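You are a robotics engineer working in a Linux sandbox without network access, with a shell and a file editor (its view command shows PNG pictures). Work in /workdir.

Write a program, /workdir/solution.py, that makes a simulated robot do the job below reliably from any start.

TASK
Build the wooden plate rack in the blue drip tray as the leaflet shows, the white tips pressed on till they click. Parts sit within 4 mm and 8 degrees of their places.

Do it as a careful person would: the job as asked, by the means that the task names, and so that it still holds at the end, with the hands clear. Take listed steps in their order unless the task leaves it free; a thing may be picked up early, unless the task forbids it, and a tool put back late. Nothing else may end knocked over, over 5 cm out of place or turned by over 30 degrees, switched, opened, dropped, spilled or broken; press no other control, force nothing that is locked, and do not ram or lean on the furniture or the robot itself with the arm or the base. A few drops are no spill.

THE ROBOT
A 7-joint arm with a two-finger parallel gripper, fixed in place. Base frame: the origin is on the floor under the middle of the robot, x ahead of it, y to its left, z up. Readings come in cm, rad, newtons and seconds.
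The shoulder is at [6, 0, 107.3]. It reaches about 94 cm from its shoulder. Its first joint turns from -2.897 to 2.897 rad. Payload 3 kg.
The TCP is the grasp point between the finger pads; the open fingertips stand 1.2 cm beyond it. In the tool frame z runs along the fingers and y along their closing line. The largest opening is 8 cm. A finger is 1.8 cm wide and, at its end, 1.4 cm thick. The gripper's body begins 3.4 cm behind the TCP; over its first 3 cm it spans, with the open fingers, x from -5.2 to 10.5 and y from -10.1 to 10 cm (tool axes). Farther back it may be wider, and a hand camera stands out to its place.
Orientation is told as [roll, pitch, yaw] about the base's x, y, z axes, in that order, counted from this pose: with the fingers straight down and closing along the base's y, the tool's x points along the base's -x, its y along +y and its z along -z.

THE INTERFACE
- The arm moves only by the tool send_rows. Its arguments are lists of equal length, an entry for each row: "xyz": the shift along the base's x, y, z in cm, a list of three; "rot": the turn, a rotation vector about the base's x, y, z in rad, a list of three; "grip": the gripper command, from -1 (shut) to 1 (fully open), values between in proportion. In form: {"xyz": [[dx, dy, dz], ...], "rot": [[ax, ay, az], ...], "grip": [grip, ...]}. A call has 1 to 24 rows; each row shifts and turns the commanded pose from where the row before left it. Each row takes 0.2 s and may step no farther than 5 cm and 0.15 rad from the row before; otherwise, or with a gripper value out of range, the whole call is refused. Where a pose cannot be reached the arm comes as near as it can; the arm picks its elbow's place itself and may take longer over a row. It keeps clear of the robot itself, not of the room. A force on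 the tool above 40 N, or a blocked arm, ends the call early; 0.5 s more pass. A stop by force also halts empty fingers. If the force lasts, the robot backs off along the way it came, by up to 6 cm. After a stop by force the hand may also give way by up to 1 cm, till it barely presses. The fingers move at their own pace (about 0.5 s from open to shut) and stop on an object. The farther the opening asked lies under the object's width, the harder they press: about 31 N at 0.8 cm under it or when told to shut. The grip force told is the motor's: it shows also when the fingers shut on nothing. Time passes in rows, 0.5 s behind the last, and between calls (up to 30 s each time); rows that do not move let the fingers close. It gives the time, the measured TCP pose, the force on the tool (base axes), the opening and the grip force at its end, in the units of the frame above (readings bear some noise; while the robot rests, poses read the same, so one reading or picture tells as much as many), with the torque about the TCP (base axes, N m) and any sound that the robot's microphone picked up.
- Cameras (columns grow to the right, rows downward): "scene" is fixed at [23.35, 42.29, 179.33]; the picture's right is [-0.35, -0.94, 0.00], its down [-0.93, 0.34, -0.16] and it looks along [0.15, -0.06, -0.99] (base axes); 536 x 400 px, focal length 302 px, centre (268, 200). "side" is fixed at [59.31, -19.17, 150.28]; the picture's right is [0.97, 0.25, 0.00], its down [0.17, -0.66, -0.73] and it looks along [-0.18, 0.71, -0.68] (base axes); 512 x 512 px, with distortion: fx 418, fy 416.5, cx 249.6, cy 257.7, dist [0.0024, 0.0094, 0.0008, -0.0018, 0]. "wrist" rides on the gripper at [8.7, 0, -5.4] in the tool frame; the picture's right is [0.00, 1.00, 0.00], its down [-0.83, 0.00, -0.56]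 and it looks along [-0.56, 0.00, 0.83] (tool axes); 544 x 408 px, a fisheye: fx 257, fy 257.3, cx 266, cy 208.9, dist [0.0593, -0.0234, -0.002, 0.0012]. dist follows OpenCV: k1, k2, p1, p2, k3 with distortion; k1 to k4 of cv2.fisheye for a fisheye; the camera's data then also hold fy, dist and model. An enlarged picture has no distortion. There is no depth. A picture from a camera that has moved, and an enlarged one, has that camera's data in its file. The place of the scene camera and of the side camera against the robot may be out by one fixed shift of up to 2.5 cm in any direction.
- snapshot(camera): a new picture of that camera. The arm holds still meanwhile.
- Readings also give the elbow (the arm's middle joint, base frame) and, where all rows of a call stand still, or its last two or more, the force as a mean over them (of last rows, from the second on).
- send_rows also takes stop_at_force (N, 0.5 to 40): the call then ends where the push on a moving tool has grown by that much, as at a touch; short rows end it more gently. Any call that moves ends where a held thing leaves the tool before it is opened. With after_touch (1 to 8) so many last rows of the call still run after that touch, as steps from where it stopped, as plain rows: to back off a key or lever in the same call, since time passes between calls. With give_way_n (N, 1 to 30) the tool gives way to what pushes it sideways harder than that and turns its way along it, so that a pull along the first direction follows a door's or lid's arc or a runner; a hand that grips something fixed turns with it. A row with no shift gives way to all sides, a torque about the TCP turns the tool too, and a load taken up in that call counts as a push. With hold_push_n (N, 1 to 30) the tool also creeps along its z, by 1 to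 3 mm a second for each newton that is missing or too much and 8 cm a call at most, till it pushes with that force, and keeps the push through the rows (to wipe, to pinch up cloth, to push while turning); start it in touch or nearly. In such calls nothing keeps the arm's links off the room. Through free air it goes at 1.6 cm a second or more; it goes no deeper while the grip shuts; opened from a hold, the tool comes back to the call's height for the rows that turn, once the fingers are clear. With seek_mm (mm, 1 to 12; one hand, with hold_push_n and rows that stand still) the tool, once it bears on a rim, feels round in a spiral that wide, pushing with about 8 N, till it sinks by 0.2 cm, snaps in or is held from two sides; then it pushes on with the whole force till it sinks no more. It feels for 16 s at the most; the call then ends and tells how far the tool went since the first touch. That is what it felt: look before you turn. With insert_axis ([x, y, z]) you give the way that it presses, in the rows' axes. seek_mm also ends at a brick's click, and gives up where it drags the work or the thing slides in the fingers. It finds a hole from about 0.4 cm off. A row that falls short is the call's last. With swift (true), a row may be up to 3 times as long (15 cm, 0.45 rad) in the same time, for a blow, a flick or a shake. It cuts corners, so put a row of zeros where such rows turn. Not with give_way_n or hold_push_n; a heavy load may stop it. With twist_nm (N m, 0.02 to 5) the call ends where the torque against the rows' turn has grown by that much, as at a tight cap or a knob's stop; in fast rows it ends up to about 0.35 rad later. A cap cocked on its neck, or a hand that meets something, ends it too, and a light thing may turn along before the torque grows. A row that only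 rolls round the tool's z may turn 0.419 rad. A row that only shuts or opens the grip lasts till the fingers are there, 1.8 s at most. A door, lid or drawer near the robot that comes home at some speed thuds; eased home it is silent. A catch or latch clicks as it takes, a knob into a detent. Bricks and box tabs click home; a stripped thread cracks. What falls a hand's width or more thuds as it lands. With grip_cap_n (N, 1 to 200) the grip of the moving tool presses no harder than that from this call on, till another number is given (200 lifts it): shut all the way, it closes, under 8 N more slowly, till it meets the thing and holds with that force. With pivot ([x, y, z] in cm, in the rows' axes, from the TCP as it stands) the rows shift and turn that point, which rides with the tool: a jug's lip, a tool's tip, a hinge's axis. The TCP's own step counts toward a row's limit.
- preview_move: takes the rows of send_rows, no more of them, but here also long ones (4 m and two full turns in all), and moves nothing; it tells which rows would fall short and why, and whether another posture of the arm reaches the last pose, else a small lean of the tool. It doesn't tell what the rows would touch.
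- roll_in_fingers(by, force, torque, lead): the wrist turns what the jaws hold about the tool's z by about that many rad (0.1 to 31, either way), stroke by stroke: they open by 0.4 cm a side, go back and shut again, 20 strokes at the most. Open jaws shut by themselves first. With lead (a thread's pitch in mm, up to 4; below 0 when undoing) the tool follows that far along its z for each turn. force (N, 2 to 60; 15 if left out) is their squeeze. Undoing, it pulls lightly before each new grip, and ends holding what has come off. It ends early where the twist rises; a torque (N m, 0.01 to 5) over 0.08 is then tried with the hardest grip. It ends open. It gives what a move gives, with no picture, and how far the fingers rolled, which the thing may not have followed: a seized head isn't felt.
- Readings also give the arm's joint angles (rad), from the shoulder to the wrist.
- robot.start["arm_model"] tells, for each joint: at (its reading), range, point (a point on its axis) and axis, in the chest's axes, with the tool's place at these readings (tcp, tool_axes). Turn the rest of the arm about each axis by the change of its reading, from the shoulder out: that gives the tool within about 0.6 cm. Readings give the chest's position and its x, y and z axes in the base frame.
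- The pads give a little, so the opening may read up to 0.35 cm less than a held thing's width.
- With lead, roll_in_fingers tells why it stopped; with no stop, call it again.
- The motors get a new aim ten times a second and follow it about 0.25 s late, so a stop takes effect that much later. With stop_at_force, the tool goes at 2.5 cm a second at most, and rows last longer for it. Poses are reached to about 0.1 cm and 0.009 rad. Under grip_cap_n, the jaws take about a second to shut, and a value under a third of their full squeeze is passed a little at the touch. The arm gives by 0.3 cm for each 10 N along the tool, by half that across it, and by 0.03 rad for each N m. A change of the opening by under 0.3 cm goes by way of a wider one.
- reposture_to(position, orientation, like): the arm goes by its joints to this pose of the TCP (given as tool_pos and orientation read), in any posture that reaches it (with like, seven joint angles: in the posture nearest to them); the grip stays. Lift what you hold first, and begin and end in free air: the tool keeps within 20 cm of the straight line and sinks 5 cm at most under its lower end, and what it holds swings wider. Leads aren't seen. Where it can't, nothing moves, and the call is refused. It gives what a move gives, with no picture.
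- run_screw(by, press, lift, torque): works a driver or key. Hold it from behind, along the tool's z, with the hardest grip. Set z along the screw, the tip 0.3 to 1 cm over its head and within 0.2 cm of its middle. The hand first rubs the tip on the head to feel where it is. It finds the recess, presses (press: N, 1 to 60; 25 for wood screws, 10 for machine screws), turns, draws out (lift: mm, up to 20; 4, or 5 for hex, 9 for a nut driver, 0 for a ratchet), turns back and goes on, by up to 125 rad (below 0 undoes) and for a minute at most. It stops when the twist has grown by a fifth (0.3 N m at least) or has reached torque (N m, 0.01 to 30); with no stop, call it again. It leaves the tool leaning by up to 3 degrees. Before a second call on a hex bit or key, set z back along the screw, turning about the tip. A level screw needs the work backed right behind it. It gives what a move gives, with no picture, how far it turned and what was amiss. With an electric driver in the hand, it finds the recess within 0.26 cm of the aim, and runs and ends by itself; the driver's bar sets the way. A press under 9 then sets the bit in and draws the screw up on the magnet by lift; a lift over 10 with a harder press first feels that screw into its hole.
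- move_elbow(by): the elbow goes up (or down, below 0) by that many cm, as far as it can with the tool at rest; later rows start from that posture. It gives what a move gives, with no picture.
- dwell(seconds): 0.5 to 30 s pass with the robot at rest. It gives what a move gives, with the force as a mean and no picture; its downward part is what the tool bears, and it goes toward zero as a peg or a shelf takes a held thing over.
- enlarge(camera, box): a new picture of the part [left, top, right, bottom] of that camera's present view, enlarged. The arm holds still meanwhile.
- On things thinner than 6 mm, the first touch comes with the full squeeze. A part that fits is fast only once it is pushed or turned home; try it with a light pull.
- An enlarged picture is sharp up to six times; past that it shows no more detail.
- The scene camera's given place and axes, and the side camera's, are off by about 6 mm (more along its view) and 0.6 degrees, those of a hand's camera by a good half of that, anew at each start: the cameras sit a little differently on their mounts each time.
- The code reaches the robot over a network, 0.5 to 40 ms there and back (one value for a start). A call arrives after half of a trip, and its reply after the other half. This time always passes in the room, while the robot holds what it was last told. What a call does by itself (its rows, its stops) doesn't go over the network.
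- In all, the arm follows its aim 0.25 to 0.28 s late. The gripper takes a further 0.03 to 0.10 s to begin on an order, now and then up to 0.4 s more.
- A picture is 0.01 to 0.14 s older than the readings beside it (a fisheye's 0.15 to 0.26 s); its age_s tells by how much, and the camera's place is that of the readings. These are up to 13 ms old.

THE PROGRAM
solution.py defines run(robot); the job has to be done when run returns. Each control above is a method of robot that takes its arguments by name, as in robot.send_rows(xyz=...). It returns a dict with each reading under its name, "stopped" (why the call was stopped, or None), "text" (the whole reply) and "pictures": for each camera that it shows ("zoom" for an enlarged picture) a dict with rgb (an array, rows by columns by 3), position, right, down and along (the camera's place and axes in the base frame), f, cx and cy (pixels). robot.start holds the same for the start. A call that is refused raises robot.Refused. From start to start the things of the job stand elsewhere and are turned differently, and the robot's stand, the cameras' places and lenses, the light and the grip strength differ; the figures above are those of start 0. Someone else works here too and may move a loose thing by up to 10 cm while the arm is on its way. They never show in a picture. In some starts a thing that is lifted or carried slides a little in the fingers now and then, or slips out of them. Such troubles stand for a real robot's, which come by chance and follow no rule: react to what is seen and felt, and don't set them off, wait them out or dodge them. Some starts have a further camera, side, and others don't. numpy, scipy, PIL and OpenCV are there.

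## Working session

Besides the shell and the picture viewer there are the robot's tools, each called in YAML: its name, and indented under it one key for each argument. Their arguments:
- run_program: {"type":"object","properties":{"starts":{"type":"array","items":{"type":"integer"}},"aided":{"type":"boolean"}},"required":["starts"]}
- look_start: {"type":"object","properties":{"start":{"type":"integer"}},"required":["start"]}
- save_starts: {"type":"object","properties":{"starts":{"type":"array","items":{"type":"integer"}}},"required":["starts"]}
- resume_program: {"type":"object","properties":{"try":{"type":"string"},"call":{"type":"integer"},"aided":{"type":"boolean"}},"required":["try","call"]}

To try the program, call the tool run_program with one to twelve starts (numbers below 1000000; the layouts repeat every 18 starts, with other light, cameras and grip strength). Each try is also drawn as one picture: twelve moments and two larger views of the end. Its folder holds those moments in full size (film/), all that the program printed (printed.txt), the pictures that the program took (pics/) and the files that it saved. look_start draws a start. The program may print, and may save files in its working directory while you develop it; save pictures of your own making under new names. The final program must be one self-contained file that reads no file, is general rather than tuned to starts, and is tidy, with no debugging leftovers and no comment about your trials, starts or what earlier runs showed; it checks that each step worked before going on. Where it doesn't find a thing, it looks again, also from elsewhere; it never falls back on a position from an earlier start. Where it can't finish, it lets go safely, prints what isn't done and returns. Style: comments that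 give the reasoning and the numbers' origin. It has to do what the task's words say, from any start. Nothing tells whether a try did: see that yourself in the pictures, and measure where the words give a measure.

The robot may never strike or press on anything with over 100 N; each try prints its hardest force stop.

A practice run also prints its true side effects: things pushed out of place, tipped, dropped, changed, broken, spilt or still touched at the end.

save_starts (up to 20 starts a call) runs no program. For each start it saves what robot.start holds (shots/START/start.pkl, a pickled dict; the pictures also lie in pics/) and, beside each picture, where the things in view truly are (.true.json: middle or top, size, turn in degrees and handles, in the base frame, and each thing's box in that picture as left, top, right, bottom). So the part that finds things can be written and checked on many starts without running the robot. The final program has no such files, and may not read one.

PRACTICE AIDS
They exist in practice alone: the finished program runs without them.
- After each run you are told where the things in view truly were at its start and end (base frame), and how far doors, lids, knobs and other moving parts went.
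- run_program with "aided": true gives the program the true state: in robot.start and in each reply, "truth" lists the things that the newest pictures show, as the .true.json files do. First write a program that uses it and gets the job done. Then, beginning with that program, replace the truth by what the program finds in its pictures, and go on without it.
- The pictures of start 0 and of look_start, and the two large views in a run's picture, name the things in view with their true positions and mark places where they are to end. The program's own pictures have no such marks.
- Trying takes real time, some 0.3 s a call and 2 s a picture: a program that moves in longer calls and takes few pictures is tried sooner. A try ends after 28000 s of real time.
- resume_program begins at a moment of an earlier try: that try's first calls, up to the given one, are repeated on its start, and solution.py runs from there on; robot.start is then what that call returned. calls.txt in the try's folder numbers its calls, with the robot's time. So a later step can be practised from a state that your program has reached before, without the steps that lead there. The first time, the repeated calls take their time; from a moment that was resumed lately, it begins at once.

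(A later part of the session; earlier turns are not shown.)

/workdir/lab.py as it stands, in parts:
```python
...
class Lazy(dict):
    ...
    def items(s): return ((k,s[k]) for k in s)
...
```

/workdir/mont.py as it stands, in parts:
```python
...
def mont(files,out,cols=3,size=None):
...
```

run_program:
  starts: [132,133,134,135,136,137,138,139,140,141,142,143]

```text
start 132: the program ran to its end; ended at 1102 s after 599 calls; force stops 1, the hardest at 40 N; side effects: none; picture: runs/036_start132/film.png
truly, at the start (base frame, cm): blue drip tray middle [55.2, 64.3, 74.8], turned -47.0 degrees; rack foot middle [37.9, 83.2, 76.0], turned -179.0 degrees; rack rail middle [40.0, 47.5, 75.0], turned -47.0 degrees; pale dowel middle [20.9, 66.5, 78.8], turned -37.0 degrees; pale dowel middle [24.9, 63.5, 78.8], turned -37.0 degrees; pale dowel middle [23.9, 70.5, 78.8], turned -37.0 degrees; pale dowel middle [27.9, 67.5, 78.8], turned -37.0 degrees; pale dowel middle [26.9, 74.5, 78.8], turned -37.0 degrees; dark peg middle [30.9, 71.4, 80.5], turned -37.0 degrees; rack foot middle [66.8, 47.7, 76.0], turned -45.0 degrees; rack rail middle [47.9, 47.1, 75.0], turned -41.0 degrees; pale dowel middle [58.1, 30.2, 78.8], turned -63.0 degrees; pale dowel middle [60.4, 25.7, 78.8], turned -63.0 degrees; pale dowel middle [62.5, 32.4, 78.8], turned -63.0 degrees; pale dowel middle [64.8, 28.0, 78.8], turned -63.0 degrees; pale dowel middle [67.0, 34.7, 78.8], turned -63.0 degrees
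truly, at the end (base frame, cm): blue drip tray middle [53.0, 62.3, 74.8], turned -44.0 degrees; rack foot middle [62.0, 53.6, 76.4], turned -44.0 degrees; rack rail middle [58.1, 67.7, 77.8], turned -44.0 degrees; pale dowel middle [58.1, 67.6, 81.3], turned -45.0 degrees; pale dowel middle [61.3, 64.5, 81.3], turned -43.0 degrees; pale dowel middle [51.6, 73.8, 81.3], turned -103.0 degrees; pale dowel middle [54.9, 70.7, 81.3], turned -164.0 degrees; pale dowel middle [53.4, 62.6, 81.3], turned -89.0 degrees; dark peg middle [39.5, 66.2, 80.8], turned -43.0 degrees; rack foot middle [44.0, 70.9, 76.4], turned -44.0 degrees; rack rail middle [53.4, 62.6, 77.8], turned -44.0 degrees; pale dowel middle [64.6, 61.4, 81.3], turned -75.0 degrees; pale dowel middle [50.1, 65.7, 81.3], turned 1.0 degrees; pale dowel middle [56.6, 59.5, 81.3], turned -104.0 degrees; pale dowel middle [46.8, 68.8, 81.3], turned -74.0 degrees; pale dowel middle [59.8, 56.4, 81.3], turned -104.0 degrees
Trouble: the tray did not slide all the way.
Trouble: the tray did not slide all the way.
The rack is built.

start 133: the program ran to its end; ended at 799 s after 438 calls; force stops 0; side effects: none; picture: runs/036_start133/film.png
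truly, at the start (base frame, cm): blue drip tray middle [70.8, 10.8, 74.8], turned -95.0 degrees; rack foot middle [73.1, 31.3, 76.0], turned -90.0 degrees; rack rail middle [50.2, 15.9, 75.0], turned -92.0 degrees; pale dowel middle [58.2, 45.3, 78.8], turned -110.0 degrees; pale dowel middle [56.5, 40.6, 78.8], turned -110.0 degrees; pale dowel middle [62.9, 43.6, 78.8], turned -110.0 degrees; pale dowel middle [61.2, 38.9, 78.8], turned -110.0 degrees; pale dowel middle [67.6, 41.9, 78.8], turned -110.0 degrees; dark peg middle [65.9, 37.2, 80.5], turned -110.0 degrees; rack foot middle [57.1, -26.1, 76.0], turned -93.0 degrees; rack rail middle [55.4, 13.8, 75.0], turned -93.0 degrees; pale dowel middle [50.1, -14.8, 78.8], turned -96.0 degrees; pale dowel middle [49.5, -19.7, 78.8], turned -96.0 degrees; pale dowel middle [55.0, -15.3, 78.8], turned -96.0 degrees; pale dowel middle [54.5, -20.3, 78.8], turned -96.0 degrees; pale dowel middle [60.0, -15.8, 78.8], turned -96.0 degrees
truly, at the end (base frame, cm): blue drip tray middle [70.9, 10.8, 74.8], turned -95.0 degrees; rack foot middle [72.0, 23.3, 76.4], turned -95.0 degrees; rack rail middle [78.5, 10.3, 77.8], turned -95.0 degrees; pale dowel middle [71.9, 15.3, 81.3], turned -156.0 degrees; pale dowel middle [78.9, 14.8, 81.3], turned -125.0 degrees; pale dowel middle [79.2, 19.3, 81.3], turned -155.0 degrees; pale dowel middle [71.6, 10.9, 81.3], turned 130.0 degrees; pale dowel middle [78.5, 10.3, 81.3], turned -125.0 degrees; dark peg middle [65.5, 23.9, 80.8], turned -109.0 degrees; rack foot middle [70.0, -1.6, 76.4], turned -95.0 degrees; rack rail middle [71.6, 10.8, 77.8], turned -95.0 degrees; pale dowel middle [78.2, 5.8, 81.3], turned -35.0 degrees; pale dowel middle [71.2, 6.3, 81.3],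 turned -50.0 degrees; pale dowel middle [70.8, 1.9, 81.3], turned 175.0 degrees; pale dowel middle [72.3, 19.8, 81.3], turned 131.0 degrees; pale dowel middle [77.8, 1.3, 81.3], turned -154.0 degrees
The rack is built.

start 134: the program ran to its end; ended at 1008 s after 552 calls; force stops 0; side effects: none; picture: runs/036_start134/film.png
truly, at the start (base frame, cm): blue drip tray middle [52.3, 62.1, 74.8], turned -45.0 degrees; rack foot middle [39.3, 75.9, 76.0], turned -42.0 degrees; rack rail middle [34.2, 51.6, 75.0], turned -47.0 degrees; pale dowel middle [20.2, 77.3, 78.8], turned -69.0 degrees; pale dowel middle [22.0, 72.6, 78.8], turned -69.0 degrees; pale dowel middle [24.8, 79.1, 78.8], turned -69.0 degrees; pale dowel middle [26.6, 74.4, 78.8], turned -69.0 degrees; pale dowel middle [29.5, 80.9, 78.8], turned -69.0 degrees; dark peg middle [31.3, 76.2, 80.5], turned -69.0 degrees; rack foot middle [61.1, 44.0, 76.0], turned -49.0 degrees; rack rail middle [42.3, 50.4, 75.0], turned -46.0 degrees; pale dowel middle [56.0, 27.8, 78.8], turned -43.0 degrees; pale dowel middle [59.7, 24.5, 78.8], turned -43.0 degrees; pale dowel middle [59.4, 31.5, 78.8], turned -43.0 degrees; pale dowel middle [63.1, 28.1, 78.8], turned -43.0 degrees; pale dowel middle [62.8, 35.2, 78.8], turned -43.0 degrees
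truly, at the end (base frame, cm): blue drip tray middle [50.4, 60.3, 74.8], turned -46.0 degrees; rack foot middle [59.2, 51.5, 76.4], turned -45.0 degrees; rack rail middle [55.8, 65.6, 77.8], turned 134.0 degrees; pale dowel middle [52.6, 68.8, 81.3], turned -46.0 degrees; pale dowel middle [49.4, 72.0, 81.3], turned -90.0 degrees; pale dowel middle [47.7, 63.9, 81.3], turned -91.0 degrees; pale dowel middle [50.8, 60.7, 81.3], turned -166.0 degrees; pale dowel middle [44.5, 67.1, 81.3], turned -120.0 degrees; dark peg middle [37.1, 64.7, 80.8], turned -75.0 degrees; rack foot middle [41.7, 69.3, 76.4], turned -45.0 degrees; rack rail middle [50.8, 60.7, 77.8], turned -46.0 degrees; pale dowel middle [62.0, 59.2, 81.3], turned -46.0 degrees; pale dowel middle [57.2, 54.3, 81.3], turned -15.0 degrees; pale dowel middle [55.8, 65.6, 81.3], turned 14.0 degrees; pale dowel middle [54.0, 57.5, 81.3], turned 180.0 degrees; pale dowel middle [58.9, 62.4, 81.3], turned -151.0 degrees
The rack is built.

start 135: the program ran to its end; ended at 806 s after 450 calls; force stops 0; side effects: none; picture: runs/036_start135/film.png
truly, at the start (base frame, cm): blue drip tray middle [53.2, 47.9, 74.8], turned -48.0 degrees; rack foot middle [42.2, 68.2, 76.0], turned -47.0 degrees; rack rail middle [23.7, 48.0, 75.0], turned -42.0 degrees; pale dowel middle [19.1, 59.9, 78.8], turned -41.0 degrees; pale dowel middle [22.9, 56.6, 78.8], turned -41.0 degrees; pale dowel middle [22.4, 63.7, 78.8], turned -41.0 degrees; pale dowel middle [26.2, 60.4, 78.8], turned -41.0 degrees; pale dowel middle [25.7, 67.4, 78.8], turned -41.0 degrees; dark peg middle [29.4, 64.1, 80.5], turned -41.0 degrees; rack foot middle [65.3, 31.8, 76.0], turned -45.0 degrees; rack rail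 middle [43.8, 35.9, 75.0], turned -41.0 degrees; pale dowel middle [61.1, 20.4, 78.8], turned -41.0 degrees; pale dowel middle [64.9, 17.1, 78.8], turned -41.0 degrees; pale dowel middle [64.4, 24.2, 78.8], turned -41.0 degrees; pale dowel middle [68.2, 20.8, 78.8], turned -41.0 degrees; pale dowel middle [67.7, 27.9, 78.8], turned -41.0 degrees
truly, at the end (base frame, cm): blue drip tray middle [53.2, 47.9, 74.8], turned -48.0 degrees; rack foot middle [44.8, 57.2, 76.4], turned -48.0 degrees; rack rail middle [58.7, 53.1, 77.8], turned -48.0 degrees; pale dowel middle [53.6, 48.3, 81.3], turned -48.0 degrees; pale dowel middle [55.7, 56.4, 81.3], turned -49.0 degrees; pale dowel middle [50.6, 51.6, 81.3], turned -108.0 degrees; pale dowel middle [47.5, 54.9, 81.3], turned 177.0 degrees; pale dowel middle [52.7, 59.7, 81.3], turned -78.0 degrees; dark peg middle [40.0, 52.8, 80.8], turned -48.0 degrees; rack foot middle [61.6, 38.7, 76.4], turned -48.0 degrees; rack rail middle [53.6, 48.3, 77.8], turned 132.0 degrees; pale dowel middle [61.7, 49.7, 81.3], turned -48.0 degrees; pale dowel middle [59.6, 41.6, 81.3], turned -18.0 degrees; pale dowel middle [58.7, 53.0, 81.3], turned -108.0 degrees; pale dowel middle [56.6, 45.0, 81.3], turned 118.0 degrees; pale dowel middle [64.8, 46.4, 81.3], turned -108.0 degrees
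The rack is built.

start 136: the program ran to its end; ended at 910 s after 508 calls; force stops 0; side effects: none; picture: runs/036_start136/film.png
truly, at the start (base frame, cm): blue drip tray middle [54.2, 56.4, 74.8], turned -51.0 degrees; rack foot middle [41.2, 73.2, 76.0], turned 146.0 degrees; rack rail middle [38.0, 38.8, 75.0], turned -42.0 degrees; pale dowel middle [21.8, 70.0, 78.8], turned -45.0 degrees; pale dowel middle [25.3, 66.4, 78.8], turned -45.0 degrees; pale dowel middle [25.4, 73.5, 78.8], turned -45.0 degrees; pale dowel middle [28.9, 69.9, 78.8], turned -45.0 degrees; pale dowel middle [28.9, 77.0, 78.8], turned -45.0 degrees; dark peg middle [32.4, 73.4, 80.5], turned -45.0 degrees; rack foot middle [83.9, 41.7, 76.0], turned 37.0 degrees; rack rail middle [40.7, 45.1, 75.0], turned -48.0 degrees; pale dowel middle [57.2, 20.9, 78.8], turned -50.0 degrees; pale dowel middle [60.4, 17.1, 78.8], turned -50.0 degrees; pale dowel middle [61.1, 24.1, 78.8], turned -50.0 degrees; pale dowel middle [64.3, 20.3, 78.8], turned -50.0 degrees; pale dowel middle [64.9, 27.3, 78.8], turned -50.0 degrees
truly, at the end (base frame, cm): blue drip tray middle [51.9, 54.9, 74.8], turned -51.0 degrees; rack foot middle [44.0, 64.5, 76.4], turned -51.0 degrees; rack rail middle [57.7, 59.6, 77.8], turned -50.0 degrees; pale dowel middle [54.8, 63.1, 81.3], turned -35.0 degrees; pale dowel middle [57.7, 59.6, 81.3], turned -51.0 degrees; pale dowel middle [52.3, 55.2, 81.3], turned -111.0 degrees; pale dowel middle [52.0, 66.5, 81.3], turned -170.0 degrees; pale dowel middle [46.6, 62.2, 81.3], turned -65.0 degrees; dark peg middle [39.0, 60.4, 80.8], turned -66.0 degrees; rack foot middle [60.0, 45.2, 76.4], turned -51.0 degrees; rack rail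 middle [52.4, 55.2, 77.8], turned -51.0 degrees; pale dowel middle [60.6, 56.1, 81.3], turned 9.0 degrees; pale dowel middle [55.2, 51.7, 81.3], turned 9.0 degrees; pale dowel middle [58.1, 48.2, 81.3], turned -141.0 degrees; pale dowel middle [49.4, 58.7, 81.3], turned 174.0 degrees; pale dowel middle [63.5, 52.6, 81.3], turned -110.0 degrees
The rack is built.

start 137: the program ran to its end; ended at 887 s after 477 calls; force stops 0; side effects: none; picture: runs/036_start137/film.png
truly, at the start (base frame, cm): blue drip tray middle [54.9, 55.6, 74.8], turned -48.0 degrees; rack foot middle [39.9, 68.0, 76.0], turned -45.0 degrees; rack rail middle [34.0, 44.8, 75.0], turned -47.0 degrees; pale dowel middle [25.0, 69.5, 78.8], turned -22.0 degrees; pale dowel middle [29.6, 67.6, 78.8], turned -22.0 degrees; pale dowel middle [26.8, 74.1, 78.8], turned -22.0 degrees; pale dowel middle [31.5, 72.3, 78.8], turned -22.0 degrees; pale dowel middle [28.7, 78.7, 78.8], turned -22.0 degrees; dark peg middle [33.3, 76.9, 80.5], turned -22.0 degrees; rack foot middle [69.6, 41.4, 76.0], turned -43.0 degrees; rack rail middle [44.3, 44.7, 75.0], turned -40.0 degrees; pale dowel middle [60.6, 21.6, 78.8], turned -36.0 degrees; pale dowel middle [64.6, 18.7, 78.8], turned -36.0 degrees; pale dowel middle [63.5, 25.6, 78.8], turned -36.0 degrees; pale dowel middle [67.5, 22.7, 78.8], turned -36.0 degrees; pale dowel middle [66.4, 29.7, 78.8], turned -36.0 degrees
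truly, at the end (base frame, cm): blue drip tray middle [52.7, 53.8, 74.8], turned -48.0 degrees; rack foot middle [44.4, 63.0, 76.4], turned -48.0 degrees; rack rail middle [58.3, 58.7, 77.8], turned -48.0 degrees; pale dowel middle [55.3, 62.0, 81.3], turned -18.0 degrees; pale dowel middle [58.3, 58.6, 81.3], turned -48.0 degrees; pale dowel middle [53.0, 54.1, 81.3], turned -107.0 degrees; pale dowel middle [52.3, 65.3, 81.3], turned -167.0 degrees; pale dowel middle [47.0, 60.8, 81.3], turned -93.0 degrees; dark peg middle [56.3, 40.1, 80.8], turned -48.0 degrees; rack foot middle [61.1, 44.4, 76.4], turned -48.0 degrees; rack rail middle [53.0, 54.1, 77.8], turned 132.0 degrees; pale dowel middle [61.3, 55.3, 81.3], turned 12.0 degrees; pale dowel middle [56.0, 50.7, 81.3], turned 12.0 degrees; pale dowel middle [59.0, 47.4, 81.3], turned -138.0 degrees; pale dowel middle [50.0, 57.4, 81.3], turned -168.0 degrees; pale dowel middle [64.3, 52.0, 81.3], turned -109.0 degrees
The rack is built.

start 138: the program ran to its end; ended at 887 s after 486 calls; force stops 0; side effects: none; picture: runs/036_start138/film.png
truly, at the start (base frame, cm): blue drip tray middle [54.9, 54.6, 74.8], turned -45.0 degrees; rack foot middle [40.2, 78.1, 76.0], turned -176.0 degrees; rack rail middle [43.5, 35.9, 75.0], turned -43.0 degrees; pale dowel middle [19.5, 65.5, 78.8], turned -44.0 degrees; pale dowel middle [23.1, 62.0, 78.8], turned -44.0 degrees; pale dowel middle [23.0, 69.1, 78.8], turned -44.0 degrees; pale dowel middle [26.6, 65.6, 78.8], turned -44.0 degrees; pale dowel middle [26.4, 72.7, 78.8], turned -44.0 degrees; dark peg middle [30.0, 69.3, 80.5], turned -44.0 degrees; rack foot middle [71.5, 43.1, 76.0], turned -45.0 degrees; rack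 rail middle [43.6, 43.1, 75.0], turned -45.0 degrees; pale dowel middle [70.4, 22.0, 78.8], turned -14.0 degrees; pale dowel middle [75.3, 20.9, 78.8], turned -14.0 degrees; pale dowel middle [71.6, 26.9, 78.8], turned -14.0 degrees; pale dowel middle [76.4, 25.7, 78.8], turned -14.0 degrees; pale dowel middle [72.7, 31.8, 78.8], turned -14.0 degrees
truly, at the end (base frame, cm): blue drip tray middle [52.6, 52.5, 74.8], turned -46.0 degrees; rack foot middle [61.5, 43.7, 76.4], turned -46.0 degrees; rack rail middle [58.0, 57.8, 77.8], turned 134.0 degrees; pale dowel middle [51.7, 64.3, 81.3], turned -46.0 degrees; pale dowel middle [58.0, 57.9, 81.3], turned -45.0 degrees; pale dowel middle [53.2, 53.0, 81.3], turned -105.0 degrees; pale dowel middle [50.0, 56.2, 81.3], turned 180.0 degrees; pale dowel middle [54.9, 61.1, 81.3], turned -76.0 degrees; dark peg middle [39.3, 57.0, 80.8], turned -61.0 degrees; rack foot middle [44.0, 61.5, 76.4], turned -46.0 degrees; rack rail middle [53.2, 53.0, 77.8], turned -46.0 degrees; pale dowel middle [61.2, 54.6, 81.3], turned -16.0 degrees; pale dowel middle [59.4, 46.5, 81.3], turned 14.0 degrees; pale dowel middle [56.4, 49.8, 81.3], turned 29.0 degrees; pale dowel middle [46.9, 59.4, 81.3], turned 134.0 degrees; pale dowel middle [64.4, 51.4, 81.3], turned -105.0 degrees
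Trouble: the tray did not slide all the way.
The rack is built.

start 139: the program ran to its end; ended at 836 s after 459 calls; force stops 0; side effects: none; picture: runs/036_start139/film.png
truly, at the start (base frame, cm): blue drip tray middle [53.5, 46.0, 74.8], turned -45.0 degrees; rack foot middle [39.1, 62.7, 76.0], turned -43.0 degrees; rack rail middle [26.4, 43.1, 75.0], turned 137.0 degrees; pale dowel middle [19.8, 57.6, 78.8], turned -38.0 degrees; pale dowel middle [23.7, 54.5, 78.8], turned -38.0 degrees; pale dowel middle [22.9, 61.6, 78.8], turned -38.0 degrees; pale dowel middle [26.8, 58.4, 78.8], turned -38.0 degrees; pale dowel middle [26.0, 65.5, 78.8], turned -38.0 degrees; dark peg middle [30.0, 62.4, 80.5], turned -38.0 degrees; rack foot middle [70.3, 32.9, 76.0], turned -35.0 degrees; rack rail middle [40.1, 39.0, 75.0], turned -45.0 degrees; pale dowel middle [70.0, 22.2, 78.8], turned -39.0 degrees; pale dowel middle [73.9, 19.1, 78.8], turned -39.0 degrees; pale dowel middle [73.2, 26.1, 78.8], turned -39.0 degrees; pale dowel middle [77.1, 22.9, 78.8], turned -39.0 degrees; pale dowel middle [76.4, 30.0, 78.8], turned -39.0 degrees
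truly, at the end (base frame, cm): blue drip tray middle [53.5, 46.0, 74.8], turned -45.0 degrees; rack foot middle [44.6, 54.9, 76.4], turned -44.0 degrees; rack rail middle [58.7, 51.4, 77.8], turned -45.0 degrees; pale dowel middle [47.5, 52.9, 81.3], turned -76.0 degrees; pale dowel middle [52.4, 57.8, 81.3], turned -75.0 degrees; pale dowel middle [53.9, 46.5, 81.3], turned -165.0 degrees; pale dowel middle [60.2, 40.1, 81.3], turned 120.0 degrees; pale dowel middle [50.7, 49.7, 81.3], turned -75.0 degrees; dark peg middle [40.1, 50.2, 80.8], turned -45.0 degrees; rack foot middle [62.3, 37.2, 76.4], turned -44.0 degrees; rack rail middle [53.9, 46.5, 77.8], turned -45.0 degrees; pale dowel middle [55.5, 54.6, 81.3], turned 15.0 degrees; pale dowel middle [65.1, 45.1, 81.3], turned -45.0 degrees; pale dowel middle [61.9, 48.3, 81.3], turned -165.0 degrees; pale dowel middle [57.0, 43.3, 81.3], turned 135.0 degrees; pale dowel middle [58.8, 51.4, 81.3], turned -135.0 degrees
Trouble: the rail is no longer where it was.
The rack is built.

start 140: the program ran to its end; ended at 941 s after 477 calls; force stops 0; side effects: none; picture: runs/036_start140/film.png
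truly, at the start (base frame, cm): blue drip tray middle [48.5, 52.9, 74.8], turned -42.0 degrees; rack foot middle [35.6, 67.2, 76.0], turned 130.0 degrees; rack rail middle [31.0, 39.4, 75.0], turned -43.0 degrees; pale dowel middle [16.0, 62.9, 78.8], turned -45.0 degrees; pale dowel middle [19.5, 59.4, 78.8], turned -45.0 degrees; pale dowel middle [19.5, 66.5, 78.8], turned -45.0 degrees; pale dowel middle [23.1, 62.9, 78.8], turned -45.0 degrees; pale dowel middle [23.1, 70.0, 78.8], turned -45.0 degrees; dark peg middle [26.6, 66.5, 80.5], turned -45.0 degrees; rack foot middle [70.5, 46.3, 76.0], turned -39.0 degrees; rack rail middle [37.9, 40.5, 75.0], turned -45.0 degrees; pale dowel middle [59.6, 23.6, 78.8], turned -67.0 degrees; pale dowel middle [61.6, 19.0, 78.8], turned -67.0 degrees; pale dowel middle [64.2, 25.6, 78.8], turned -67.0 degrees; pale dowel middle [66.1, 21.0, 78.8], turned -67.0 degrees; pale dowel middle [68.7, 27.5, 78.8], turned -67.0 degrees
truly, at the end (base frame, cm): blue drip tray middle [48.5, 52.9, 74.8], turned -42.0 degrees; rack foot middle [39.3, 61.2, 76.4], turned -42.0 degrees; rack rail middle [53.6, 58.4, 77.8], turned -42.0 degrees; pale dowel middle [46.8, 64.4, 81.3], turned -44.0 degrees; pale dowel middle [53.6, 58.4, 81.3], turned -42.0 degrees; pale dowel middle [48.9, 53.2, 81.3], turned -102.0 degrees; pale dowel middle [45.5, 56.2, 81.3], turned -177.0 degrees; pale dowel middle [50.2, 61.4, 81.3], turned -71.0 degrees; dark peg middle [35.0, 56.3, 80.8], turned -41.0 degrees; rack foot middle [57.9, 44.5, 76.4], turned -42.0 degrees; rack rail middle [48.9, 53.2, 77.8], turned -42.0 degrees; pale dowel middle [60.3, 52.4, 81.3], turned -72.0 degrees; pale dowel middle [52.2, 50.2, 81.3], turned -72.0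 degrees; pale dowel middle [55.6, 47.2, 81.3], turned -132.0 degrees; pale dowel middle [42.2, 59.2, 81.3], turned -177.0 degrees; pale dowel middle [56.9, 55.4, 81.3], turned -131.0 degrees
Trouble: the rail has slipped out of the fingers.
Trouble: the peg has slipped out of the fingers.
The rack is built.

start 141: the program ran to its end; ended at 818 s after 441 calls; force stops 0; side effects: none; picture: runs/036_start141/film.png
truly, at the start (base frame, cm): blue drip tray middle [44.8, 52.2, 74.8], turned -48.0 degrees; rack foot middle [22.6, 60.1, 76.0], turned -38.0 degrees; rack rail middle [36.3, 28.3, 75.0], turned -43.0 degrees; pale dowel middle [11.1, 67.2, 78.8], turned -54.0 degrees; pale dowel middle [14.0, 63.1, 78.8], turned -54.0 degrees; pale dowel middle [15.1, 70.1, 78.8], turned -54.0 degrees; pale dowel middle [18.1, 66.1, 78.8], turned -54.0 degrees; pale dowel middle [19.2, 73.1, 78.8], turned -54.0 degrees; dark peg middle [22.1, 69.0, 80.5], turned -54.0 degrees; rack foot middle [58.2, 37.5, 76.0], turned -40.0 degrees; rack rail middle [32.3, 39.9, 75.0], turned -41.0 degrees; pale dowel middle [55.7, 26.6, 78.8], turned -61.0 degrees; pale dowel middle [58.2, 22.2, 78.8], turned -61.0 degrees; pale dowel middle [60.1, 29.0, 78.8], turned -61.0 degrees; pale dowel middle [62.5, 24.6, 78.8], turned -61.0 degrees; pale dowel middle [64.5, 31.4, 78.8], turned -61.0 degrees
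truly, at the end (base frame, cm): blue drip tray middle [44.9, 52.2, 74.8], turned -48.0 degrees; rack foot middle [36.4, 61.4, 76.4], turned -48.0 degrees; rack rail middle [50.4, 57.3, 77.8], turned 133.0 degrees; pale dowel middle [42.1, 55.9, 81.3], turned -48.0 degrees; pale dowel middle [47.4, 60.6, 81.3], turned -62.0 degrees; pale dowel middle [39.1, 59.1, 81.3], turned -108.0 degrees; pale dowel middle [45.2, 52.5, 81.3], turned -168.0 degrees; pale dowel middle [44.3, 64.0, 81.3], turned -77.0 degrees; dark peg middle [31.6, 57.0, 80.8], turned -62.0 degrees; rack foot middle [53.3, 43.0, 76.4], turned -48.0 degrees; rack rail middle [45.2, 52.6, 77.8], turned -47.0 degrees; pale dowel middle [56.5, 50.7, 81.3], turned -18.0 degrees; pale dowel middle [51.3, 45.9, 81.3], turned -48.0 degrees; pale dowel middle [50.4, 57.4, 81.3], turned -107.0 degrees; pale dowel middle [48.2, 49.2, 81.3], turned 178.0 degrees; pale dowel middle [53.4, 54.0, 81.3], turned -77.0 degrees
The rack is built.

start 142: the program ran to its end; ended at 889 s after 502 calls; force stops 0; side effects: none; picture: runs/036_start142/film.png
truly, at the start (base frame, cm): blue drip tray middle [56.7, 53.3, 74.8], turned -47.0 degrees; rack foot middle [41.4, 70.7, 76.0], turned -50.0 degrees; rack rail middle [35.0, 44.1, 75.0], turned 136.0 degrees; pale dowel middle [16.3, 61.8, 78.8], turned -47.0 degrees; pale dowel middle [19.7, 58.1, 78.8], turned -47.0 degrees; pale dowel middle [20.0, 65.2, 78.8], turned -47.0 degrees; pale dowel middle [23.4, 61.5, 78.8], turned -47.0 degrees; pale dowel middle [23.6, 68.6, 78.8], turned -47.0 degrees; dark peg middle [27.0, 64.9, 80.5], turned -47.0 degrees; rack foot middle [60.9, 19.2, 76.0], turned 61.0 degrees; rack rail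 middle [40.0, 45.7, 75.0], turned -47.0 degrees; pale dowel middle [62.8, 27.9, 78.8], turned -40.0 degrees; pale dowel middle [66.6, 24.7, 78.8], turned -40.0 degrees; pale dowel middle [66.0, 31.7, 78.8], turned -40.0 degrees; pale dowel middle [69.8, 28.5, 78.8], turned -40.0 degrees; pale dowel middle [69.2, 35.6, 78.8], turned -40.0 degrees
truly, at the end (base frame, cm): blue drip tray middle [54.8, 51.6, 74.8], turned -46.0 degrees; rack foot middle [46.2, 60.6, 76.4], turned -46.0 degrees; rack rail middle [60.3, 56.7, 77.8], turned 134.0 degrees; pale dowel middle [55.1, 51.9, 81.3], turned -46.0 degrees; pale dowel middle [54.0, 63.1, 81.3], turned -46.0 degrees; pale dowel middle [52.0, 55.1, 81.3], turned -106.0 degrees; pale dowel middle [48.9, 58.3, 81.3], turned 179.0 degrees; pale dowel middle [58.2, 48.7, 81.3], turned -136.0 degrees; dark peg middle [41.5, 56.2, 80.8], turned -61.0 degrees; rack foot middle [63.5, 42.6, 76.4], turned -47.0 degrees; rack rail middle [55.1, 51.9, 77.8], turned -46.0 degrees; pale dowel middle [63.3, 53.4, 81.3], turned -46.0 degrees; pale dowel middle [57.1, 59.9, 81.3], turned 14.0 degrees; pale dowel middle [60.2, 56.7, 81.3], turned -166.0 degrees; pale dowel middle [61.4, 45.4, 81.3], turned 149.0 degrees; pale dowel middle [66.5, 50.2, 81.3], turned -107.0 degrees
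The rack is built.

start 143: the program ran to its end; ended at 839 s after 454 calls; force stops 0; side effects: none; picture: runs/036_start143/film.png
truly, at the start (base frame, cm): blue drip tray middle [57.5, 46.7, 74.8], turned -51.0 degrees; rack foot middle [44.0, 62.1, 76.0], turned -42.0 degrees; rack rail middle [37.0, 33.8, 75.0], turned -41.0 degrees; pale dowel middle [29.7, 64.2, 78.8], turned -49.0 degrees; pale dowel middle [33.0, 60.4, 78.8], turned -49.0 degrees; pale dowel middle [33.5, 67.5, 78.8], turned -49.0 degrees; pale dowel middle [36.8, 63.7, 78.8], turned -49.0 degrees; pale dowel middle [37.3, 70.7, 78.8], turned -49.0 degrees; dark peg middle [40.6, 66.9, 80.5], turned -49.0 degrees; rack foot middle [72.0, 30.9, 76.0], turned -45.0 degrees; rack rail middle [48.1, 31.4, 75.0], turned -47.0 degrees; pale dowel middle [63.5, 15.0, 78.8], turned -52.0 degrees; pale dowel middle [66.5, 11.1, 78.8], turned -52.0 degrees; pale dowel middle [67.4, 18.1, 78.8], turned -52.0 degrees; pale dowel middle [70.5, 14.1, 78.8], turned -52.0 degrees; pale dowel middle [71.4, 21.1, 78.8], turned -52.0 degrees
truly, at the end (base frame, cm): blue drip tray middle [57.5, 46.7, 74.8], turned -51.0 degrees; rack foot middle [65.6, 37.1, 76.4], turned -51.0 degrees; rack rail middle [63.4, 51.4, 77.8], turned 130.0 degrees; pale dowel middle [60.5, 54.9, 81.3], turned -50.0 degrees; pale dowel middle [63.4, 51.4, 81.3], turned -110.0 degrees; pale dowel middle [58.0, 47.1, 81.3], turned -110.0 degrees; pale dowel middle [57.6, 58.3, 81.3], turned -170.0 degrees; pale dowel middle [55.1, 50.6, 81.3], turned -95.0 degrees; dark peg middle [44.6, 52.2, 80.8], turned -51.0 degrees; rack foot middle [49.6, 56.3, 76.4], turned -51.0 degrees; rack rail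 middle [58.0, 47.1, 77.8], turned 130.0 degrees; pale dowel middle [66.3, 47.9, 81.3], turned -50.0 degrees; pale dowel middle [60.9, 43.6, 81.3], turned -50.0 degrees; pale dowel middle [63.7, 40.2, 81.3], turned -141.0 degrees; pale dowel middle [52.2, 54.0, 81.3], turned 175.0 degrees; pale dowel middle [69.1, 44.5, 81.3], turned -125.0 degrees
The rack is built.
```

```bash
cd /workdir && ls runs/036_start132 runs/036_start132/film | head -40; cat mont.py; python3 -c "
from PIL import Image
print(Image.open('runs/036_start132/film.png').size)"
```

```text
runs/036_start132:
calls.txt
film
film.png
pics
printed.txt
solution.py

runs/036_start132/film:
00_0s.png
01_40s.png
02_105s.png
03_154s.png
04_204s.png
05_266s.png
06_353s.png
07_441s.png
08_548s.png
09_752s.png
10_929s.png
11_1102s.png
import sys,cv2,numpy as np
def mont(files,out,cols=3,size=None):
    ims=[cv2.imread(f) if isinstance(f,str) else f for f in files]
    if size: ims=[cv2.resize(i,None,fx=size/max(i.shape[:2]),fy=size/max(i.shape[:2]),interpolation=cv2.INTER_AREA) for i in ims]
    h=max(i.shape[0] for i in ims); w=max(i.shape[1] for i in ims)
    cols=min(cols,len(ims))
    rows=(len(ims)+cols-1)//cols
    o=np.zeros((rows*h,cols*w,3),np.uint8)
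    for k,i in enumerate(ims):
        i=i.copy()
        if isinstance(files[k],str): cv2.putText(i,files[k].split('/')[-1][:-4],(4,14),0,0.5,(0,0,255),1)
        o[k//cols*h:k//cols*h+i.shape[0],k%cols*w:k%cols*w+i.shape[1]]=i
    cv2.imwrite(out,o)
if __name__=='__main__':
    mont(sys.argv[4:],sys.argv[1],int(sys.argv[2]),int(sys.argv[3]))
(1280, 1000)
```

View /workdir/runs/036_start132/film.png

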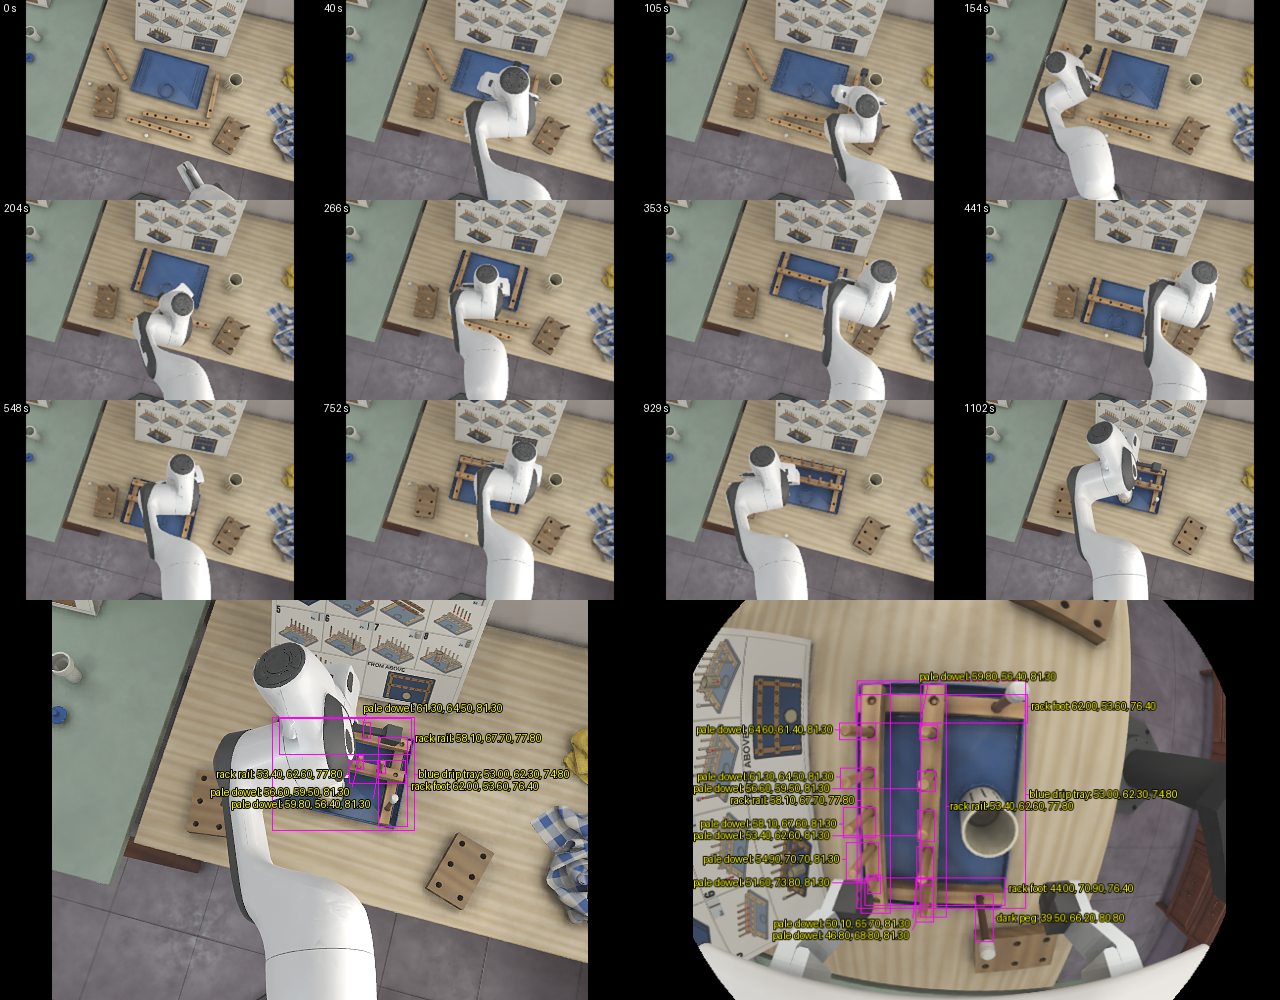

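```bash
cd /workdir && ls runs/036_start132/pics | tail -8; cat > endm.py <<'EOF'
import sys,glob,cv2
from mont import mont
run=sys.argv[1]; k=int(sys.argv[2])
ims=[]
for d in sorted(glob.glob(f'runs/{run}_start*')):
    f=sorted(glob.glob(d+'/pics/*wrist.png'))[-k]
    i=cv2.imread(f)[40:370,80:470].copy()
    cv2.putText(i,d[-3:],(4,16),0,0.6,(0,0,255),2); ims.append(i)
mont(ims,'m.png',4)
EOF
python3 endm.py 036 2; for d in runs/036_*; do echo $d $(grep -c snap\" $d/calls.txt) $(grep -ci "heard" $d/calls.txt); done; tail -5 runs/036_start132/calls.txt
```

```text
639_wrist.json
639_wrist.png
642_wrist.json
642_wrist.png
644_wrist.json
644_wrist.png
646_wrist.json
646_wrist.png
runs/036_start132 0 0
runs/036_start133 0 0
runs/036_start134 0 0
runs/036_start135 0 0
runs/036_start136 0 0
runs/036_start137 0 0
runs/036_start138 0 0
runs/036_start139 0 0
runs/036_start140 0 0
runs/036_start141 0 0
runs/036_start142 0 0
runs/036_start143 0 0
595 1095.1 s snapshot
596 1098.5 s send_rows
597 1098.5 s snapshot
598 1101.9 s send_rows
599 1101.9 s snapshot
```

View /workdir/m.png

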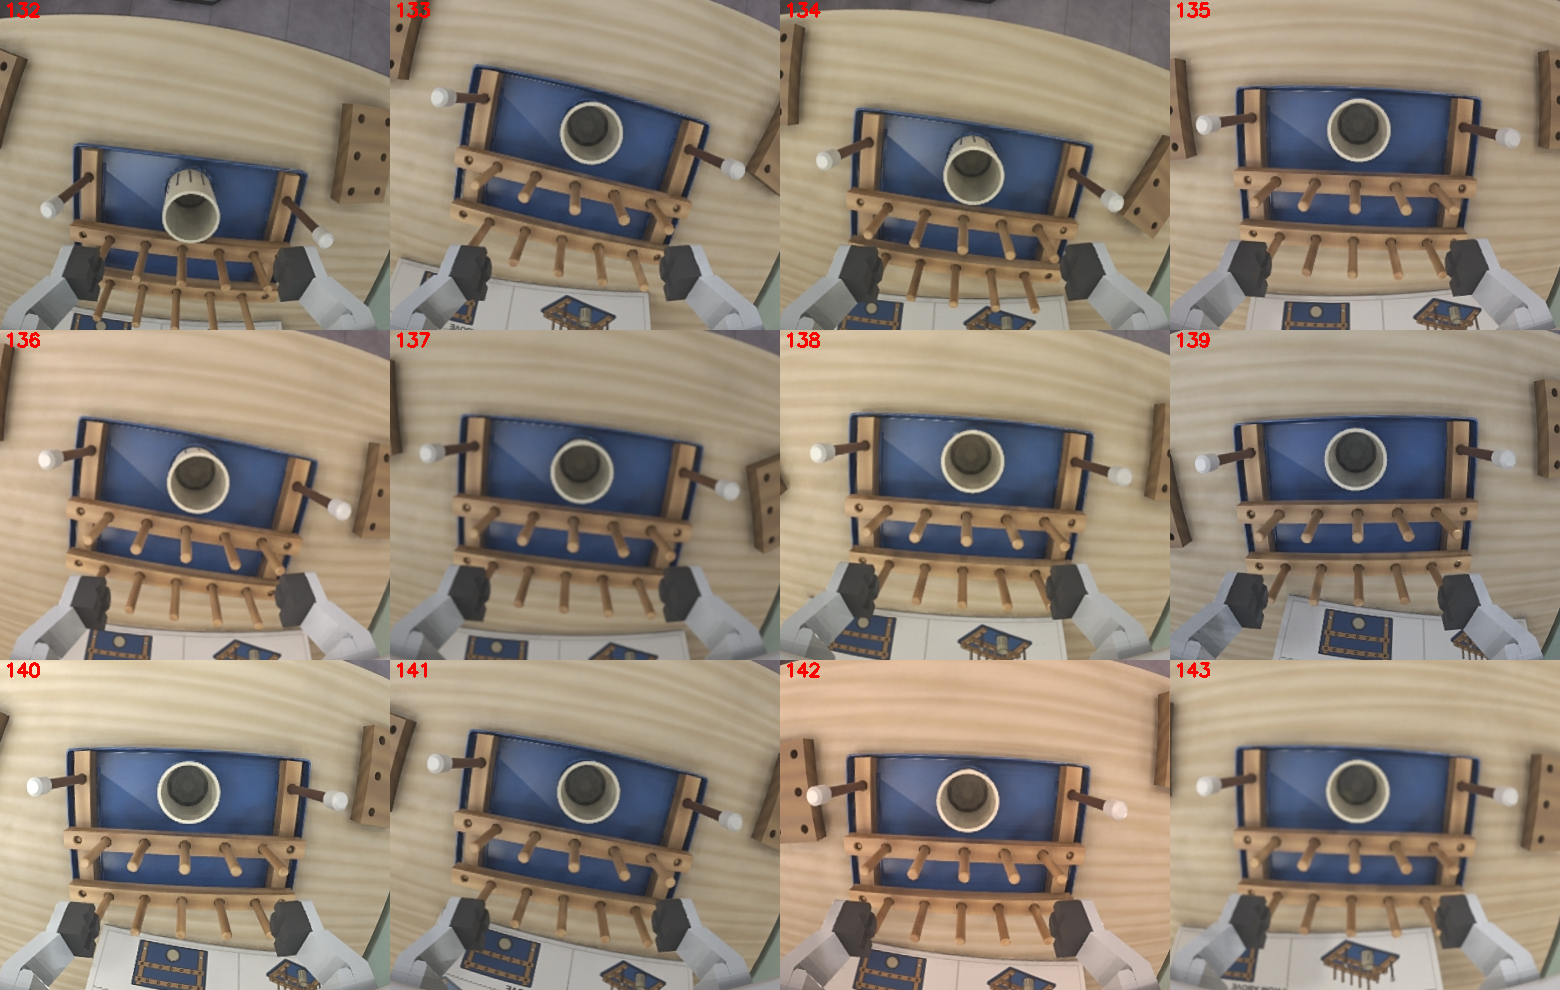

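```bash
cd /workdir && cat > chk.py <<'EOF'
import numpy as np
D={
132:((53.0,62.3,-44),"62.0 53.6 58.1 67.7 58.1 67.6 61.3 64.5 51.6 73.8 54.9 70.7 53.4 62.6 39.5 66.2 44.0 70.9 53.4 62.6 64.6 61.4 50.1 65.7 56.6 59.5 46.8 68.8 59.8 56.4"),
133:((70.9,10.8,-95),"72.0 23.3 78.5 10.3 71.9 15.3 78.9 14.8 79.2 19.3 71.6 10.9 78.5 10.3 65.5 23.9 70.0 -1.6 71.6 10.8 78.2 5.8 71.2 6.3 70.8 1.9 72.3 19.8 77.8 1.3"),
134:((50.4,60.3,-46),"59.2 51.5 55.8 65.6 52.6 68.8 49.4 72.0 47.7 63.9 50.8 60.7 44.5 67.1 37.1 64.7 41.7 69.3 50.8 60.7 62.0 59.2 57.2 54.3 55.8 65.6 54.0 57.5 58.9 62.4"),
135:((53.2,47.9,-48),"44.8 57.2 58.7 53.1 53.6 48.3 55.7 56.4 50.6 51.6 47.5 54.9 52.7 59.7 40.0 52.8 61.6 38.7 53.6 48.3 61.7 49.7 59.6 41.6 58.7 53.0 56.6 45.0 64.8 46.4"),
136:((51.9,54.9,-51),"44.0 64.5 57.7 59.6 54.8 63.1 57.7 59.6 52.3 55.2 52.0 66.5 46.6 62.2 39.0 60.4 60.0 45.2 52.4 55.2 60.6 56.1 55.2 51.7 58.1 48.2 49.4 58.7 63.5 52.6"),
137:((52.7,53.8,-48),"44.4 63.0 58.3 58.7 55.3 62.0 58.3 58.6 53.0 54.1 52.3 65.3 47.0 60.8 56.3 40.1 61.1 44.4 53.0 54.1 61.3 55.3 56.0 50.7 59.0 47.4 50.0 57.4 64.3 52.0"),
138:((52.6,52.5,-46),"61.5 43.7 58.0 57.8 51.7 64.3 58.0 57.9 53.2 53.0 50.0 56.2 54.9 61.1 39.3 57.0 44.0 61.5 53.2 53.0 61.2 54.6 59.4 46.5 56.4 49.8 46.9 59.4 64.4 51.4"),
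139:((53.5,46.0,-45),"44.6 54.9 58.7 51.4 47.5 52.9 52.4 57.8 53.9 46.5 60.2 40.1 50.7 49.7 40.1 50.2 62.3 37.2 53.9 46.5 55.5 54.6 65.1 45.1 61.9 48.3 57.0 43.3 58.8 51.4"),
140:((48.5,52.9,-42),"39.3 61.2 53.6 58.4 46.8 64.4 53.6 58.4 48.9 53.2 45.5 56.2 50.2 61.4 35.0 56.3 57.9 44.5 48.9 53.2 60.3 52.4 52.2 50.2 55.6 47.2 42.2 59.2 56.9 55.4"),
141:((44.9,52.2,-48),"36.4 61.4 50.4 57.3 42.1 55.9 47.4 60.6 39.1 59.1 45.2 52.5 44.3 64.0 31.6 57.0 53.3 43.0 45.2 52.6 56.5 50.7 51.3 45.9 50.4 57.4 48.2 49.2 53.4 54.0"),
142:((54.8,51.6,-46),"46.2 60.6 60.3 56.7 55.1 51.9 54.0 63.1 52.0 55.1 48.9 58.3 58.2 48.7 41.5 56.2 63.5 42.6 55.1 51.9 63.3 53.4 57.1 59.9 60.2 56.7 61.4 45.4 66.5 50.2"),
143:((57.5,46.7,-51),"65.6 37.1 63.4 51.4 60.5 54.9 63.4 51.4 58.0 47.1 57.6 58.3 55.1 50.6 44.6 52.2 49.6 56.3 58.0 47.1 66.3 47.9 60.9 43.6 63.7 40.2 52.2 54.0 69.1 44.5"),
}
N=np.array([(x,y) for x in(-9,-4.5,0,4.5,9) for y in(.5,7.5)]+[(x,y) for x in(-12.5,12.5) for y in(0,-6.5)])
for s,((x,y,a),t) in D.items():
    P=np.array(t.split(),float).reshape(-1,2)-(x,y); out=[]
    for da in (-.5,-.25,0,.25,.5):
        b=np.radians(a+da); L=P@np.array([[np.cos(b),-np.sin(b)],[np.sin(b),np.cos(b)]])
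        d=L[:,None]-N; e=np.linalg.norm(d,axis=2); out.append(e.min(1).max())
        if da==0: m=d[np.arange(len(L)),e.argmin(1)].mean(0)
    print(s,np.round(out,2),'mean off',m.round(2))
EOF
python3 chk.py; grep -n -i "stop" runs/036_start132/calls.txt | head
```

```text
132 [0.29 0.24 0.2  0.17 0.19] mean off [ 0.02 -0.08]
133 [0.35 0.3  0.26 0.25 0.24] mean off [-0.12  0.13]
134 [0.33 0.28 0.23 0.19 0.15] mean off [-0.03  0.06]
135 [0.27 0.23 0.2  0.17 0.14] mean off [-0.07  0.04]
136 [0.33 0.28 0.23 0.19 0.16] mean off [ 0.04 -0.  ]
137 [0.22 0.21 0.22 0.25 0.28] mean off [ 0.07 -0.08]
138 [0.4  0.39 0.37 0.35 0.33] mean off [-0.    0.18]
139 [0.27 0.24 0.2  0.21 0.25] mean off [-0.1   0.06]
140 [0.27 0.23 0.19 0.17 0.18] mean off [ 0.09 -0.01]
141 [0.3  0.23 0.2  0.17 0.14] mean off [-0.08 -0.03]
142 [0.2  0.19 0.19 0.21 0.26] mean off [ 0.06 -0.05]
143 [0.37 0.31 0.26 0.21 0.18] mean off [0.03 0.07]
```

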